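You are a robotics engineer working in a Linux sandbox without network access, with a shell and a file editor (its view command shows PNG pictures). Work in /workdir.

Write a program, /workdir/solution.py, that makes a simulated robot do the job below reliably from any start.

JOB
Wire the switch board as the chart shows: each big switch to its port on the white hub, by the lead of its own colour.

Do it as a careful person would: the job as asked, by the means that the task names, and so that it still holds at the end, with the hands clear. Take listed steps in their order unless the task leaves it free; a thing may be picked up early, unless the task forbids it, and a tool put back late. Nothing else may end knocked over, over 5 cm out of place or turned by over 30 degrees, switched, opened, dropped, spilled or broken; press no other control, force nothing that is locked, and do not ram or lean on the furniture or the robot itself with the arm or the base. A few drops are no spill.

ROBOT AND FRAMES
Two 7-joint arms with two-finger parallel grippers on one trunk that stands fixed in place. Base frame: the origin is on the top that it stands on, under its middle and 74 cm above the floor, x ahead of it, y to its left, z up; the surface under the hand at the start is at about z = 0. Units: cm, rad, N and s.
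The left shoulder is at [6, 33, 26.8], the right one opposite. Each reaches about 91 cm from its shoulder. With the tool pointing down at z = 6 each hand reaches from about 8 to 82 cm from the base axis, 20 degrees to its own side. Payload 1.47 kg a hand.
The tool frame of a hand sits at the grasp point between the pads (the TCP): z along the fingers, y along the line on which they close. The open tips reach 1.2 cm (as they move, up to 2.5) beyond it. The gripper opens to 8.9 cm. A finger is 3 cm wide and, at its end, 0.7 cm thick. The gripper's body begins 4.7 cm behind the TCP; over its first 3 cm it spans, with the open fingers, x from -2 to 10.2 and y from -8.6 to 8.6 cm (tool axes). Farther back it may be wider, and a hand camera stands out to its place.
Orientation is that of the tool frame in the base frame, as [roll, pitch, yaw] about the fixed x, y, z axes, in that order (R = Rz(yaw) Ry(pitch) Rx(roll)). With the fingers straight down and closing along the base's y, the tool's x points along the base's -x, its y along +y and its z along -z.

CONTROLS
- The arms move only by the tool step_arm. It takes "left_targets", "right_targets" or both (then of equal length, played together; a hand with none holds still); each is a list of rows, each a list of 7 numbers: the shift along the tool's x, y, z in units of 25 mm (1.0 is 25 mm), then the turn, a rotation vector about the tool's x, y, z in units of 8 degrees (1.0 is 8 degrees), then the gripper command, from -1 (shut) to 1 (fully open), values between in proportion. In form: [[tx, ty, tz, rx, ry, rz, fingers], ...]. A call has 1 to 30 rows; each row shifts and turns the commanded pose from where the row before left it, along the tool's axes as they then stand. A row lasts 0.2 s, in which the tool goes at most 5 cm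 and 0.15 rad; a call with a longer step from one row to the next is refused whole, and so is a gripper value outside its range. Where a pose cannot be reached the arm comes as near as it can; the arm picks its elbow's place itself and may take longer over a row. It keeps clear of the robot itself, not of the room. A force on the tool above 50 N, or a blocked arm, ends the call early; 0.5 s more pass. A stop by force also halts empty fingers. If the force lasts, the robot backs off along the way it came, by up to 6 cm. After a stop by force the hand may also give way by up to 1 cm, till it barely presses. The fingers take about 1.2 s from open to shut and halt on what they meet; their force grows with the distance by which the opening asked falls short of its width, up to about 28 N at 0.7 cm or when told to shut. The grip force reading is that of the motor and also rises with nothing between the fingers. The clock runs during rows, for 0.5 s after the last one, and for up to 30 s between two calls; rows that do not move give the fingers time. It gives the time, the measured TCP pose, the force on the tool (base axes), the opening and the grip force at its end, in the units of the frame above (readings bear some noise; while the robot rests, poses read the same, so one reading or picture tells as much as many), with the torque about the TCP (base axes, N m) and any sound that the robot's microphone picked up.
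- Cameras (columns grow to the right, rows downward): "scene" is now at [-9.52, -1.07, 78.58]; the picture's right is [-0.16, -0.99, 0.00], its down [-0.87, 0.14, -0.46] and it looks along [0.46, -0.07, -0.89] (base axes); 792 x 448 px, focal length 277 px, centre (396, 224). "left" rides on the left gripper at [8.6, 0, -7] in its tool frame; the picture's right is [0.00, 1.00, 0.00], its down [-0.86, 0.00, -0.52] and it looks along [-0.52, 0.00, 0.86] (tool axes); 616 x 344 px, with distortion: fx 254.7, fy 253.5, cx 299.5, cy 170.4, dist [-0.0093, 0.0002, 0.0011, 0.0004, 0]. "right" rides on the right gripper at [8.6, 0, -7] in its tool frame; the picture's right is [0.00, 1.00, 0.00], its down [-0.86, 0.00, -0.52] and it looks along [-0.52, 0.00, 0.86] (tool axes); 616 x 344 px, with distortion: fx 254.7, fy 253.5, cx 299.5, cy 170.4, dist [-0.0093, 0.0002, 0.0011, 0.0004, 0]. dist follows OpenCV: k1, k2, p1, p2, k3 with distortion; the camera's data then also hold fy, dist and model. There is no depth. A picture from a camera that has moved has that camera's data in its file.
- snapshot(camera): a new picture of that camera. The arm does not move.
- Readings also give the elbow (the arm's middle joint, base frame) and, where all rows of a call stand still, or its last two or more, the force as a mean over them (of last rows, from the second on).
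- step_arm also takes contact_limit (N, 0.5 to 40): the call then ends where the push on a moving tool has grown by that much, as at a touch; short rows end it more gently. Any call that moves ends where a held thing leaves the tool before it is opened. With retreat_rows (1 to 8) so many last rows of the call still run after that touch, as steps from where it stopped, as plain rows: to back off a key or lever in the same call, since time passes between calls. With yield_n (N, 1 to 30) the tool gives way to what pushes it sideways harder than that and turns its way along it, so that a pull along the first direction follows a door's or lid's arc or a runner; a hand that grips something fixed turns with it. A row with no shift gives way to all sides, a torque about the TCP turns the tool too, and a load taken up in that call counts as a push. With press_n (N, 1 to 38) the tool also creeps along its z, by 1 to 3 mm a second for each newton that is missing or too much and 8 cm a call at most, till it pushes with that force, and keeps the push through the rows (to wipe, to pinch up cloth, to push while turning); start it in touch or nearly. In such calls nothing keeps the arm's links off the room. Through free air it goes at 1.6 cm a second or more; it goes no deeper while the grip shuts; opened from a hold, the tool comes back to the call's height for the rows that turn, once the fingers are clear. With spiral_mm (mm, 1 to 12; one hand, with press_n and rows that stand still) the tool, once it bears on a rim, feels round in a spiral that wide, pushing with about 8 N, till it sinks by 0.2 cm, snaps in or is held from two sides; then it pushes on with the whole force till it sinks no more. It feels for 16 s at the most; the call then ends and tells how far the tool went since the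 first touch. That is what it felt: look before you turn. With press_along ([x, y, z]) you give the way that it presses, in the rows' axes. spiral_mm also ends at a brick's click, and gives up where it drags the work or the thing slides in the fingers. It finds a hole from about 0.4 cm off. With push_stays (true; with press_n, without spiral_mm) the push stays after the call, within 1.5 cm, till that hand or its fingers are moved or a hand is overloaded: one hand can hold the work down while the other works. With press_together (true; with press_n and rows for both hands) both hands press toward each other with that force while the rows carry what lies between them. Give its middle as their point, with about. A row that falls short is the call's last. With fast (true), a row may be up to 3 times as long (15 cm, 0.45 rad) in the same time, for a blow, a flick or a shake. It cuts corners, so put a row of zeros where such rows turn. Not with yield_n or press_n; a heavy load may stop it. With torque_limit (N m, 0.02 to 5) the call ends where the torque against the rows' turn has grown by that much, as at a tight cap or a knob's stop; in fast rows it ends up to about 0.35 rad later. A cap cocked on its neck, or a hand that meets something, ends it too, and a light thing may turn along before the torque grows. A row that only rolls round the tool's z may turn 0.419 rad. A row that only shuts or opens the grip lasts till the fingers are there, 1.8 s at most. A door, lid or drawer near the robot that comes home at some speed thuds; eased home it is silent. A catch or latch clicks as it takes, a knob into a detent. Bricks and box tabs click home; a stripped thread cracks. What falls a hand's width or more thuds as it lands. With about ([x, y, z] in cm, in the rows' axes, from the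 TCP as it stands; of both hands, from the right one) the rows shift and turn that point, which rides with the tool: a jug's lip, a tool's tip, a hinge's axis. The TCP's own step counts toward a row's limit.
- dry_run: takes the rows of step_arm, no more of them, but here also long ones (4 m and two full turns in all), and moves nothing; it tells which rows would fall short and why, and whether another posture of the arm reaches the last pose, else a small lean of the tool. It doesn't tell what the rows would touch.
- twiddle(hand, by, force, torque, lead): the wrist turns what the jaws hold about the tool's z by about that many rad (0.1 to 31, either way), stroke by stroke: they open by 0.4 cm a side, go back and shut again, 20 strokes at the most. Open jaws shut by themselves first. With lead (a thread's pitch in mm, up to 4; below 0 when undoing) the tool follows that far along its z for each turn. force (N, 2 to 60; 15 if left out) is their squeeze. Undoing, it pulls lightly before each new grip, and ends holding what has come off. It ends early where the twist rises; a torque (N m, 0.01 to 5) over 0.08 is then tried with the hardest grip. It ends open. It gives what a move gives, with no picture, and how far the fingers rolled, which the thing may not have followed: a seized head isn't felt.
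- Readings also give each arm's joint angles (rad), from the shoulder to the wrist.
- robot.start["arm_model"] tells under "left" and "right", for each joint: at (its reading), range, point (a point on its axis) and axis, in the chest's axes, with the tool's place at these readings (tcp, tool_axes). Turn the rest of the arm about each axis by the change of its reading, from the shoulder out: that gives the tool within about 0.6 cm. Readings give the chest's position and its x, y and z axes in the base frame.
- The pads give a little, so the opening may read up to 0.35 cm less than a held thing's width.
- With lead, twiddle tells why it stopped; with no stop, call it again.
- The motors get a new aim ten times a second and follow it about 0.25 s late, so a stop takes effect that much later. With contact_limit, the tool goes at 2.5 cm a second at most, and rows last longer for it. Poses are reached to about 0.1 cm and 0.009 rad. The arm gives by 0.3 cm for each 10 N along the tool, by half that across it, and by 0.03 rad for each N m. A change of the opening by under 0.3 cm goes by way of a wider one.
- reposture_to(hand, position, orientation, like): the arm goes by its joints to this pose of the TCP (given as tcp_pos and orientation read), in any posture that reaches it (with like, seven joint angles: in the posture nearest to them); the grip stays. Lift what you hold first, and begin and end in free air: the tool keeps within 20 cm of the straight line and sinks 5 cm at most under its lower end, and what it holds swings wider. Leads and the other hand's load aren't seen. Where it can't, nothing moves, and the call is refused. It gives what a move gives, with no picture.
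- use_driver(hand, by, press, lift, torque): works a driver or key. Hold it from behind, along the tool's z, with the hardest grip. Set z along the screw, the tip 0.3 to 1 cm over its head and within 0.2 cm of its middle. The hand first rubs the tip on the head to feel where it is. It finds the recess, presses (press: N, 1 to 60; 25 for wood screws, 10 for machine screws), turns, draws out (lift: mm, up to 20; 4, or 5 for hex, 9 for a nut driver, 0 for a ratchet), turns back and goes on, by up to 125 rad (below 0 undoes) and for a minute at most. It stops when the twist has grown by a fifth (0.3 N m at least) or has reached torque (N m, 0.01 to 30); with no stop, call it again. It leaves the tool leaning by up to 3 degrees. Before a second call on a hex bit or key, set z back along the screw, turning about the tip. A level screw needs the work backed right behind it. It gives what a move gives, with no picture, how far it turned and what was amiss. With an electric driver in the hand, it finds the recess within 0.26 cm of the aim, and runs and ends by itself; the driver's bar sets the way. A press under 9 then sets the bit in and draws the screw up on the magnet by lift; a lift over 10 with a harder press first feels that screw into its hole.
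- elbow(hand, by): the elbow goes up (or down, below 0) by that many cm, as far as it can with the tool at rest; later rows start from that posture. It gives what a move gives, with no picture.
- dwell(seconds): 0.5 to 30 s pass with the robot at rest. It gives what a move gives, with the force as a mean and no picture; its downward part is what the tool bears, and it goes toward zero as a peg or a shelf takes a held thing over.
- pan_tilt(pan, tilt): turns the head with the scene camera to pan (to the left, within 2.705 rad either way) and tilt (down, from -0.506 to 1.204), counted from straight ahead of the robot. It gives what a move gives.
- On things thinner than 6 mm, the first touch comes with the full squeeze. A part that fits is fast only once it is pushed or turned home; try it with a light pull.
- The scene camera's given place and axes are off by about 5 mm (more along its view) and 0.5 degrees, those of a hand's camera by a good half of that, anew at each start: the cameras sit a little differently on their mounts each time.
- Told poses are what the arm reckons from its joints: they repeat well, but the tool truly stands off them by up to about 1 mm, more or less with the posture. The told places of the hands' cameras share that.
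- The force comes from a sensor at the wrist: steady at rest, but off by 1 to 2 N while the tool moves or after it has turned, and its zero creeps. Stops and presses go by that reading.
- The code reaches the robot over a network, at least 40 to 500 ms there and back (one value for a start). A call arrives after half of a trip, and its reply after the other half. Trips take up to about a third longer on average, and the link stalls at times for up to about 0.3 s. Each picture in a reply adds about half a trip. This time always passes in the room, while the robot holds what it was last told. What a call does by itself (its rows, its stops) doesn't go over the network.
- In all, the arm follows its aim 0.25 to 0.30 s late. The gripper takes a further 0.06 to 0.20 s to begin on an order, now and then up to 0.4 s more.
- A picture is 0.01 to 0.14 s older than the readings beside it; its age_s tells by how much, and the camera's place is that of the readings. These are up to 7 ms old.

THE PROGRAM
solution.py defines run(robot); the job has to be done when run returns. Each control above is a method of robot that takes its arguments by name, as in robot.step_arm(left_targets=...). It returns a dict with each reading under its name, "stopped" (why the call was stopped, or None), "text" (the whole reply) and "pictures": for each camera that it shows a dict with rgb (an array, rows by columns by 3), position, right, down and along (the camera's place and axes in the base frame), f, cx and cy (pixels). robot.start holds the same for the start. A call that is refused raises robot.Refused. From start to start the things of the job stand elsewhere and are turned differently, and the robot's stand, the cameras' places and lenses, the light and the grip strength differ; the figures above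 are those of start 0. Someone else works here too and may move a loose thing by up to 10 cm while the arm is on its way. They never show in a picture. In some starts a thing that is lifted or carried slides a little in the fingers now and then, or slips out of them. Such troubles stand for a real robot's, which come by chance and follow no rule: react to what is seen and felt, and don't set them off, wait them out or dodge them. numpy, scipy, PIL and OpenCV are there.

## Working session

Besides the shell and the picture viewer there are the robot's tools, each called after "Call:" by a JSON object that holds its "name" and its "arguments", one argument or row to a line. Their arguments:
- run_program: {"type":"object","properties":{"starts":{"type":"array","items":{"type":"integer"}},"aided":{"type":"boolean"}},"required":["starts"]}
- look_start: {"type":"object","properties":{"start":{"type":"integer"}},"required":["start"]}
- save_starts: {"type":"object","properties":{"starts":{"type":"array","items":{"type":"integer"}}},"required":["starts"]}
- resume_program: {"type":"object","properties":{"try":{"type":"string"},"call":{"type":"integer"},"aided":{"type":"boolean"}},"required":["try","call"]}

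Start 0 reads:
t: 0.0
left_tcp_pos: [41.21, 21.01, 29.55]
left_orientation: [3.141, -0.002, -3.138]
left_wrist_force: [0.0, 0.0, 0.0]
left_moment: [0.0, 0.0, 0.0]
left_finger_gap: 8.88
left_grip_force: 0.1
left_joint angles: [0.431, -0.361, -0.087, 2.204, -0.031, 1.299, -2.782]
left_elbow: [1.2, 35.7, 56.11]
right_tcp_pos: [42.02, -19.38, 28.62]
right_orientation: [3.141, 0.0, -3.142]
right_wrist_force: [0.0, 0.0, 0.0]
right_moment: [0.0, 0.0, 0.0]
right_finger_gap: 8.88
right_grip_force: 0.1
right_joint angles: [1.408, -0.525, -0.853, 2.175, -0.398, 1.349, -2.423]
right_elbow: [8.0, -45.2, 53.9]
chest position: [0.02, 0.01, 26.79]
chest axes: [[1.0, 0.0004, 0.0], [-0.0004, 1.0, 0.0], [0.0, 0.0, 1.0]]
head pan, tilt: [-0.162, 1.087]
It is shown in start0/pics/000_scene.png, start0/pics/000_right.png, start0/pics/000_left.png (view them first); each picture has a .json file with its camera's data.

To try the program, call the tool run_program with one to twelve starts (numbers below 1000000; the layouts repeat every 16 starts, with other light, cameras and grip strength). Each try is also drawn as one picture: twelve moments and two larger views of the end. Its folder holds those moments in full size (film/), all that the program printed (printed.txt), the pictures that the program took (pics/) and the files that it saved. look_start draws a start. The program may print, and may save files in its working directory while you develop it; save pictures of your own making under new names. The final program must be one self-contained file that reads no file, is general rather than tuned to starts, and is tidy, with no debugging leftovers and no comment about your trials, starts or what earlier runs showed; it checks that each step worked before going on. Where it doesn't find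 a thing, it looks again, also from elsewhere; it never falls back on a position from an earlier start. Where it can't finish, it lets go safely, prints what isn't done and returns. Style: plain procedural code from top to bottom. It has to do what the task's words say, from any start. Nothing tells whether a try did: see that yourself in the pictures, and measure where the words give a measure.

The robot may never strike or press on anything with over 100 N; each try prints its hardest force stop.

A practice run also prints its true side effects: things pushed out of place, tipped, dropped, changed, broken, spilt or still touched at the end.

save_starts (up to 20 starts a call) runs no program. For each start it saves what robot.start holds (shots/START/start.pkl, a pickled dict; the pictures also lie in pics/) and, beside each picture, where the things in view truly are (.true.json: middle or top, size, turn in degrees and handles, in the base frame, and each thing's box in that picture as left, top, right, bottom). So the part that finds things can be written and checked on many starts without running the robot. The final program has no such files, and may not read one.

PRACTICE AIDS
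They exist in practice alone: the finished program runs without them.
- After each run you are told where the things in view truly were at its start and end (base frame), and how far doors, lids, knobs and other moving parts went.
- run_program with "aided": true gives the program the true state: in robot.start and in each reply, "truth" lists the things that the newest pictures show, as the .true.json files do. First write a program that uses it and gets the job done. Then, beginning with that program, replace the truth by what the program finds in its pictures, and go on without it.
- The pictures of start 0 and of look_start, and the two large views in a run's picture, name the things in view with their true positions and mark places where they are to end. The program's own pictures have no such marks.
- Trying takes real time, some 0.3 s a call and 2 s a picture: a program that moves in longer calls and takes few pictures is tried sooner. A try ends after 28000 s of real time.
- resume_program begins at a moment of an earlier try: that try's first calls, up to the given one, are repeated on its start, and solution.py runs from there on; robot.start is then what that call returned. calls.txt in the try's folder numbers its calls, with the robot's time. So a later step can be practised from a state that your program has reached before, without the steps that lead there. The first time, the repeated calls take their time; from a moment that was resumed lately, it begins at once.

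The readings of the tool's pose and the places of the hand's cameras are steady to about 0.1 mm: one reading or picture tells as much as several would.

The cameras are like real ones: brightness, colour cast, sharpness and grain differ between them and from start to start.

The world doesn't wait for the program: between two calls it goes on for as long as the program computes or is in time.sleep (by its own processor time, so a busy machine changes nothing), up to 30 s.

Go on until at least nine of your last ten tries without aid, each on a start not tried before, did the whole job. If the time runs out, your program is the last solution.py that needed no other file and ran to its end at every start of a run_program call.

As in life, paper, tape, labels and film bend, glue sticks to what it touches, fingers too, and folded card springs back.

```bash
cd /workdir; ls -laR . | head -60; cat start0/pics/*.json; nproc; free -g; python3 -V
```

```text
.:
total 16
drwxr-xr-x  4 agent agent 4096 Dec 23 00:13 .
drwxr-xr-x 22 root  root  4096 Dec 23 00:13 ..
drwxr-xr-x  2 agent agent 4096 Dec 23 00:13 pics
drwxr-xr-x  3 agent agent 4096 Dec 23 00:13 start0

./pics:
total 8
drwxr-xr-x 2 agent agent 4096 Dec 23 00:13 .
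drwxr-xr-x 4 agent agent 4096 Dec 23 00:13 ..

./start0:
total 12
drwxr-xr-x 3 agent agent 4096 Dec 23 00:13 .
drwxr-xr-x 4 agent agent 4096 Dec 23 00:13 ..
drwxr-xr-x 2 agent agent 4096 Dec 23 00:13 pics

./start0/pics:
total 1080
drwxr-xr-x 2 agent agent   4096 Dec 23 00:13 .
drwxr-xr-x 3 agent agent   4096 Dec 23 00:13 ..
-rw-r--r-- 1 agent agent    269 Jan  1  1970 000_left.json
-rw-r--r-- 1 agent agent 302071 Jan  1  1970 000_left.png
-rw-r--r-- 1 agent agent    270 Jan  1  1970 000_right.json
-rw-r--r-- 1 agent agent 297225 Jan  1  1970 000_right.png
-rw-r--r-- 1 agent agent    196 Jan  1  1970 000_scene.json
-rw-r--r-- 1 agent agent 481544 Jan  1  1970 000_scene.png
{"position": [32.8, 20.97, 36.6], "right": [-0.0042, 1.0, -0.0005], "down": [0.8576, 0.0038, 0.5143], "along": [0.5143, 0.0017, -0.8576], "f": 254.7, "cx": 299.5, "cy": 170.4, "fy": 253.5, "dist": [-0.0093, 0.0002, 0.0011, 0.0004, 0], "model": "radial", "age_s": 0.126}{"position": [33.41, -19.44, 35.65], "right": [-0.0023, 1.0, -0.0006], "down": [0.857, 0.0022, 0.5154], "along": [0.5154, 0.0007, -0.857], "f": 254.7, "cx": 299.5, "cy": 170.4, "fy": 253.5, "dist": [-0.0093, 0.0002, 0.0011, 0.0004, 0], "model": "radial", "age_s": 0.117}{"position": [-9.52, -1.07, 78.58], "right": [-0.1611, -0.9869, 0.0], "down": [-0.8739, 0.1426, -0.4648], "along": [0.4587, -0.0749, -0.8854], "f": 277.4, "cx": 396.0, "cy": 224.0, "age_s": 0.108}2
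               total        used        free      shared  buff/cache   available
Mem:               3           0           3           0           0           3
Swap:              0           0           0
Python 3.13.15
```

View /workdir/start0/pics/000_scene.png

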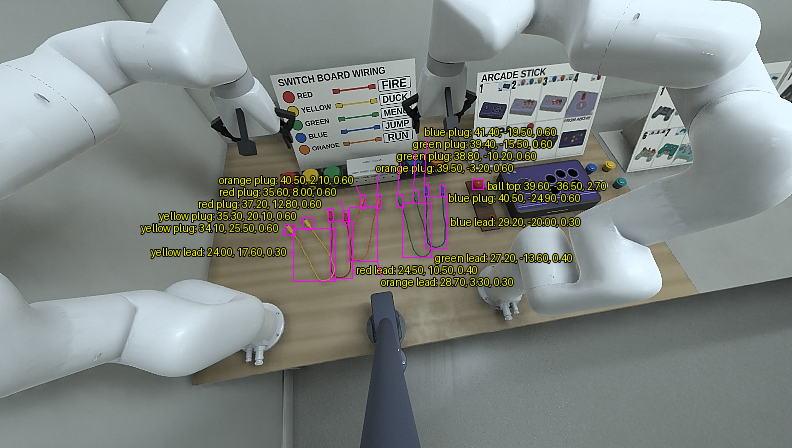

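View /workdir/start0/pics/000_right.png

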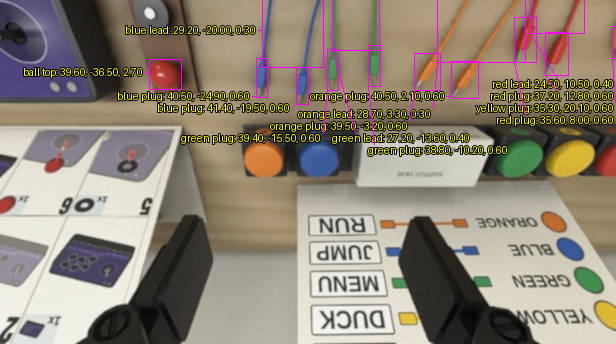

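View /workdir/start0/pics/000_left.png

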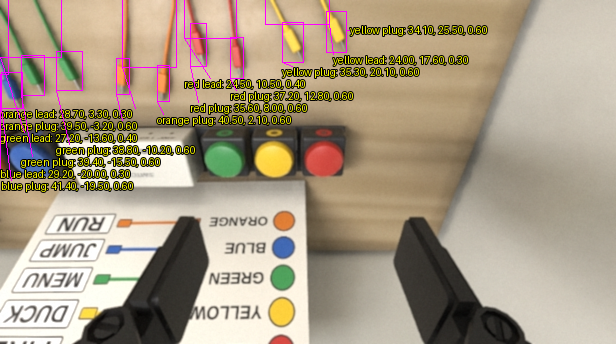

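Call:
{"name": "save_starts", "arguments": {
  "starts": [0,1,2,3,4,5,6,7,8,9,10,11,12,13,14,15]
}}

```text
shots/0: start.pkl, pics/000_scene.true.json, pics/000_right.true.json, pics/000_left.true.json
shots/1: start.pkl, pics/000_scene.true.json, pics/000_right.true.json, pics/000_left.true.json
shots/2: start.pkl, pics/000_scene.true.json, pics/000_right.true.json, pics/000_left.true.json
shots/3: start.pkl, pics/000_scene.true.json, pics/000_right.true.json, pics/000_left.true.json
shots/4: start.pkl, pics/000_scene.true.json, pics/000_right.true.json, pics/000_left.true.json
shots/5: start.pkl, pics/000_scene.true.json, pics/000_right.true.json, pics/000_left.true.json
shots/6: start.pkl, pics/000_scene.true.json, pics/000_right.true.json, pics/000_left.true.json
shots/7: start.pkl, pics/000_scene.true.json, pics/000_right.true.json, pics/000_left.true.json
shots/8: start.pkl, pics/000_scene.true.json, pics/000_right.true.json, pics/000_left.true.json
shots/9: start.pkl, pics/000_scene.true.json, pics/000_right.true.json, pics/000_left.true.json
shots/10: start.pkl, pics/000_scene.true.json, pics/000_right.true.json, pics/000_left.true.json
shots/11: start.pkl, pics/000_scene.true.json, pics/000_right.true.json, pics/000_left.true.json
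shots/12: start.pkl, pics/000_scene.true.json, pics/000_right.true.json, pics/000_left.true.json
shots/13: start.pkl, pics/000_scene.true.json, pics/000_right.true.json, pics/000_left.true.json
shots/14: start.pkl, pics/000_scene.true.json, pics/000_right.true.json, pics/000_left.true.json
shots/15: start.pkl, pics/000_scene.true.json, pics/000_right.true.json, pics/000_left.true.json
```

```bash
cd /workdir; ls -la shots/0 shots/0/pics; cat shots/0/pics/000_scene.true.json; echo; python3 -c "
import pickle
d=pickle.load(open('shots/0/start.pkl','rb'))
for k,v in d.items():
    if k=='pictures':
        for c,p in v.items(): print(c,{a:(b if a!='rgb' else b.shape) for a,b in p.items()})
    else: print(k,repr(v))
"; pip list 2>/dev/null; fc-list | head -30; which gcc g++ cc
```

```text
shots/0:
total 2300
drwxr-xr-x  3 agent agent    4096 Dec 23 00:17 .
drwxr-xr-x 18 agent agent    4096 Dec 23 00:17 ..
drwxr-xr-x  2 agent agent    4096 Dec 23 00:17 pics
-rw-r--r--  1 agent agent 2340800 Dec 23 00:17 start.pkl

shots/0/pics:
total 1064
drwxr-xr-x 2 agent agent   4096 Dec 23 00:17 .
drwxr-xr-x 3 agent agent   4096 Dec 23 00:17 ..
-rw-r--r-- 1 agent agent    269 Jan  1  1970 000_left.json
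-rw-r--r-- 1 agent agent 288324 Jan  1  1970 000_left.png
-rw-r--r-- 1 agent agent   2601 Jan  1  1970 000_left.true.json
-rw-r--r-- 1 agent agent    270 Jan  1  1970 000_right.json
-rw-r--r-- 1 agent agent 283802 Jan  1  1970 000_right.png
-rw-r--r-- 1 agent agent   2610 Jan  1  1970 000_right.true.json
-rw-r--r-- 1 agent agent    196 Jan  1  1970 000_scene.json
-rw-r--r-- 1 agent agent 476706 Jan  1  1970 000_scene.png
-rw-r--r-- 1 agent agent   2693 Jan  1  1970 000_scene.true.json
{"time_s": 0.0, "things": [{"name": "yellow lead", "centre": [24.0, 17.6, 0.3], "corners": [[15.9, 16.3, 0.4], [17.5, 12.9, 0.6], [33.3, 19.0, 0.6], [32.1, 24.4, 0.6]], "top_z": 0.6, "box": [293, 228, 335, 281]}, {"name": "yellow plug", "centre": [34.1, 25.5, 0.6], "size": [1.2, 1.2, 5.0], "yaw": 121.0, "tilt": 90, "foot_top_z": [0.0, 1.2], "box": [285, 224, 295, 235]}, {"name": "yellow plug", "centre": [35.3, 20.1, 0.6], "size": [1.2, 1.2, 5.0], "yaw": 119.0, "tilt": 90, "foot_top_z": [0.0, 1.2], "box": [303, 217, 312, 229]}, {"name": "red lead", "centre": [24.5, 10.5, 0.4], "corners": [[16.7, 8.9, 0.2], [33.3, 7.8, 0.6], [34.9, 12.7, 0.6], [16.7, 12.6, 0.2]], "top_z": 0.6, "box": [330, 221, 352, 278]}, {"name": "red plug", "centre": [37.2, 12.8, 0.6], "size": [1.2, 1.2, 5.0], "yaw": 93.0, "tilt": 90, "foot_top_z": [0.0, 1.2], "box": [328, 208, 333, 221]}, {"name": "red plug", "centre": [35.6, 8.0, 0.6], "size": [1.2, 1.2, 5.0], "yaw": 95.0, "tilt": 90, "foot_top_z": [0.0, 1.2], "box": [343, 210, 348, 224]}, {"name": "orange lead", "centre": [28.7, 3.3, 0.3], "corners": [[20.7, 4.1, 0.5], [37.4, -2.3, 0.6], [38.3, 2.8, 0.6], [21.5, 7.4, 0.6]], "top_z": 0.7, "box": [349, 207, 377, 261]}, {"name": "orange plug", "centre": [40.5, 2.1, 0.6], "size": [1.2, 1.2, 5.0], "yaw": 70.0, "tilt": 90, "foot_top_z":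 [0.0, 1.2], "box": [360, 195, 365, 208]}, {"name": "orange plug", "centre": [39.5, -3.2, 0.6], "size": [1.2, 1.2, 5.0], "yaw": 68.0, "tilt": 90, "foot_top_z": [0.0, 1.2], "box": [376, 195, 381, 208]}, {"name": "green lead", "centre": [27.2, -13.6, 0.4], "corners": [[18.8, -12.7, 0.2], [19.2, -15.7, 0.4], [37.1, -15.5, 0.6], [36.6, -10.4, 0.6]], "top_z": 0.6, "box": [402, 203, 431, 257]}, {"name": "green plug", "centre": [38.8, -10.2, 0.6], "size": [1.2, 1.2, 5.0], "yaw": 97.0, "tilt": 90, "foot_top_z": [0.0, 1.2], "box": [397, 194, 403, 207]}, {"name": "green plug", "centre": [39.4, -15.5, 0.6], "size": [1.2, 1.2, 5.0], "yaw": 91.0, "tilt": 90, "foot_top_z": [0.0, 1.2], "box": [413, 191, 418, 203]}, {"name": "blue lead", "centre": [29.2, -20.0, 0.3], "corners": [[21.5, -20.6, 0.2], [38.2, -24.5, 0.6], [39.1, -19.2, 0.6], [22.1, -16.3, 0.2]], "top_z": 0.6, "box": [425, 196, 446, 248]}, {"name": "blue plug", "centre": [41.4, -19.5, 0.6], "size": [1.2, 1.2, 5.0], "yaw": 82.0, "tilt": 90, "foot_top_z": [0.0, 1.2], "box": [424, 184, 428, 196]}, {"name": "blue plug", "centre": [40.5, -24.9, 0.6], "size": [1.2, 1.2, 5.0], "yaw": 79.0, "tilt": 90, "foot_top_z": [0.0, 1.2], "box": [440, 184, 444, 196]}, {"name": "ball top", "centre": [39.6, -36.5, 2.7], "size": [3.5, 3.5, 3.4], "yaw": 90.0, "tilt": 0, "foot_top_z": [1.0, 4.4], "box": [472, 179, 483, 189]}]}
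stopped None
text 't: 0.0\nleft_tcp_pos: [41.21, 21.01, 29.55]\nleft_orientation: [3.141, -0.002, -3.138]\nleft_wrist_force: [0.0, 0.0, 0.0]\nleft_moment: [0.0, 0.0, 0.0]\nleft_finger_gap: 8.88\nleft_grip_force: 0.1\nleft_joint angles: [0.431, -0.361, -0.087, 2.204, -0.031, 1.299, -2.782]\nleft_elbow: [1.2, 35.7, 56.11]\nright_tcp_pos: [42.02, -19.38, 28.62]\nright_orientation: [3.141, 0.0, -3.142]\nright_wrist_force: [0.0, 0.0, 0.0]\nright_moment: [0.0, 0.0, 0.0]\nright_finger_gap: 8.88\nright_grip_force: 0.1\nright_joint angles: [1.408, -0.525, -0.853, 2.175, -0.398, 1.349, -2.423]\nright_elbow: [8.0, -45.2, 53.9]\nchest position: [0.02, 0.01, 26.79]\nchest axes: [[1.0, 0.0004, 0.0], [-0.0004, 1.0, 0.0], [0.0, 0.0, 1.0]]\nhead pan, tilt: [-0.162, 1.087]'
t 0.0
left_tcp_pos [41.21, 21.01, 29.55]
left_orientation [3.141, -0.002, -3.138]
left_wrist_force [0.0, 0.0, 0.0]
left_moment [0.0, 0.0, 0.0]
left_finger_gap 8.88
left_grip_force 0.1
left_joint angles [0.431, -0.361, -0.087, 2.204, -0.031, 1.299, -2.782]
left_elbow [1.2, 35.7, 56.11]
right_tcp_pos [42.02, -19.38, 28.62]
right_orientation [3.141, 0.0, -3.142]
right_wrist_force [0.0, 0.0, 0.0]
right_moment [0.0, 0.0, 0.0]
right_finger_gap 8.88
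right_grip_force 0.1
right_joint angles [1.408, -0.525, -0.853, 2.175, -0.398, 1.349, -2.423]
right_elbow [8.0, -45.2, 53.9]
chest position [0.02, 0.01, 26.79]
chest axes [[1.0, 0.0004, 0.0], [-0.0004, 1.0, 0.0], [0.0, 0.0, 1.0]]
head pan, tilt [-0.162, 1.087]
scene {'position': array([-9.52, -1.07, 78.58]), 'right': array([-0.1611, -0.9869,  0.    ]), 'down': array([-0.8739,  0.1426, -0.4648]), 'along': array([ 0.4587, -0.0749, -0.8854]), 'f': 277.4, 'cx': 396.0, 'cy': 224.0, 'age_s': 0.108, 'rgb': (448, 792, 3)}
right {'position': array([ 33.41, -19.44,  35.65]), 'right': array([-2.3e-03,  1.0e+00, -6.0e-04]), 'down': array([0.857 , 0.0022, 0.5154]), 'along': array([ 5.154e-01,  7.000e-04, -8.570e-01]), 'f': 254.7, 'cx': 299.5, 'cy': 170.4, 'fy': 253.5, 'dist': array([-0.0093,  0.0002,  0.0011,  0.0004,  0.    ]), 'model': 'radial', 'age_s': 0.117, 'rgb': (344, 616, 3)}
left {'position': array([32.8 , 20.97, 36.6 ]), 'right': array([-4.2e-03,  1.0e+00, -5.0e-04]), 'down': array([0.8576, 0.0038, 0.5143]), 'along': array([ 0.5143,  0.0017, -0.8576]), 'f': 254.7, 'cx': 299.5, 'cy': 170.4, 'fy': 253.5, 'dist': array([-0.0093,  0.0002,  0.0011,  0.0004,  0.    ]), 'model': 'radial', 'age_s': 0.126, 'rgb': (344, 616, 3)}
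arm_model {'left': {'at': [0.4304, -0.36181, -0.08692, 2.20522, -0.03054, 1.29887, -2.78188], 'range': [[-3.05433, 3.05433], [-2.02458, 2.05949], [-3.05433, 3.05433], [-0.05236, 3.15905], [-3.05433, 3.05433], [-1.65806, 3.10669], [-3.05433, 3.05433]], 'point': [[6.0, 33.0, 0.0], [6.0, 33.0, 0.0], [-3.43, 37.33, 27.41], [1.21, 35.7, 29.26], [34.14, 23.65, 27.46], [34.14, 23.65, 27.46], [41.25, 20.99, 17.75]], 'axis': [[0.0, 0.0, -1.0], [0.4172, 0.9088, 0.0], [0.3217, -0.1477, -0.9353], [0.3419, 0.9392, -0.0307], [-0.9018, 0.3372, 0.2702], [0.3499, 0.9368, -0.0013], [0.002, 0.0006, 1.0]], 'slides': [False, False, False, False, False, False, False], 'tcp': [41.22, 20.98, 2.77], 'tool_axes': [[-1.0, -0.0023, 0.002], [-0.0023, 1.0, -0.0006], [-0.002, -0.0006, -1.0]]}, 'right': {'at': [1.40796, -0.52517, -0.85329, 2.17485, -0.39741, 1.34966, -2.42304], 'range': [[-3.05433, 3.05433], [-2.02458, 2.05949], [-3.05433, 3.05433], [-0.05236, 3.15905], [-3.05433, 3.05433], [-1.65806, 3.10669], [-3.05433, 3.05433]], 'point': [[6.0, -33.0, 0.0], [6.0, -33.0, 0.0], [3.62, -47.49, 25.36], [8.01, -45.19, 27.09], [36.31, -24.41, 26.52], [36.31, -24.41, 26.52], [42.02, -19.4, 16.81]], 'axis': [[0.0, 0.0, 1.0], [-0.9868, 0.1621, 0.0], [-0.0813, -0.4947, 0.8653], [-0.5431, 0.7499, 0.3777], [0.734, 0.6425, -0.2201], [-0.6586, 0.7525, 0.0001], [-0.0006, -0.0004, -1.0]], 'slides': [False, False, False, False, False, False, False], 'tcp': [42.01, -19.41, 1.83], 'tool_axes': [[-1.0, -0.0004, 0.0006], [-0.0004, 1.0, -0.0004], [-0.0006, -0.0004, -1.0]]}}bash: fc-list: command not found
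which: no gcc in (/usr/local/sbin:/usr/local/bin:/usr/sbin:/usr/bin:/sbin:/bin)
which: no g++ in (/usr/local/sbin:/usr/local/bin:/usr/sbin:/usr/bin:/sbin:/bin)
which: no cc in (/usr/local/sbin:/usr/local/bin:/usr/sbin:/usr/bin:/sbin:/bin)
```

```bash
cd /workdir; mkdir -p v; python3 -c "
import cv2,numpy as np
for g in range(4):
    ims=[cv2.resize(cv2.imread(f'shots/{i}/pics/000_scene.png')[20:320,180:640],None,fx=2,fy=2,interpolation=cv2.INTER_CUBIC) for i in range(4*g,4*g+4)]
    cv2.imwrite(f'v/sc{g}.png',np.vstack([np.hstack(ims[:2]),np.hstack(ims[2:])]))
"
```

```text
(no output)
```

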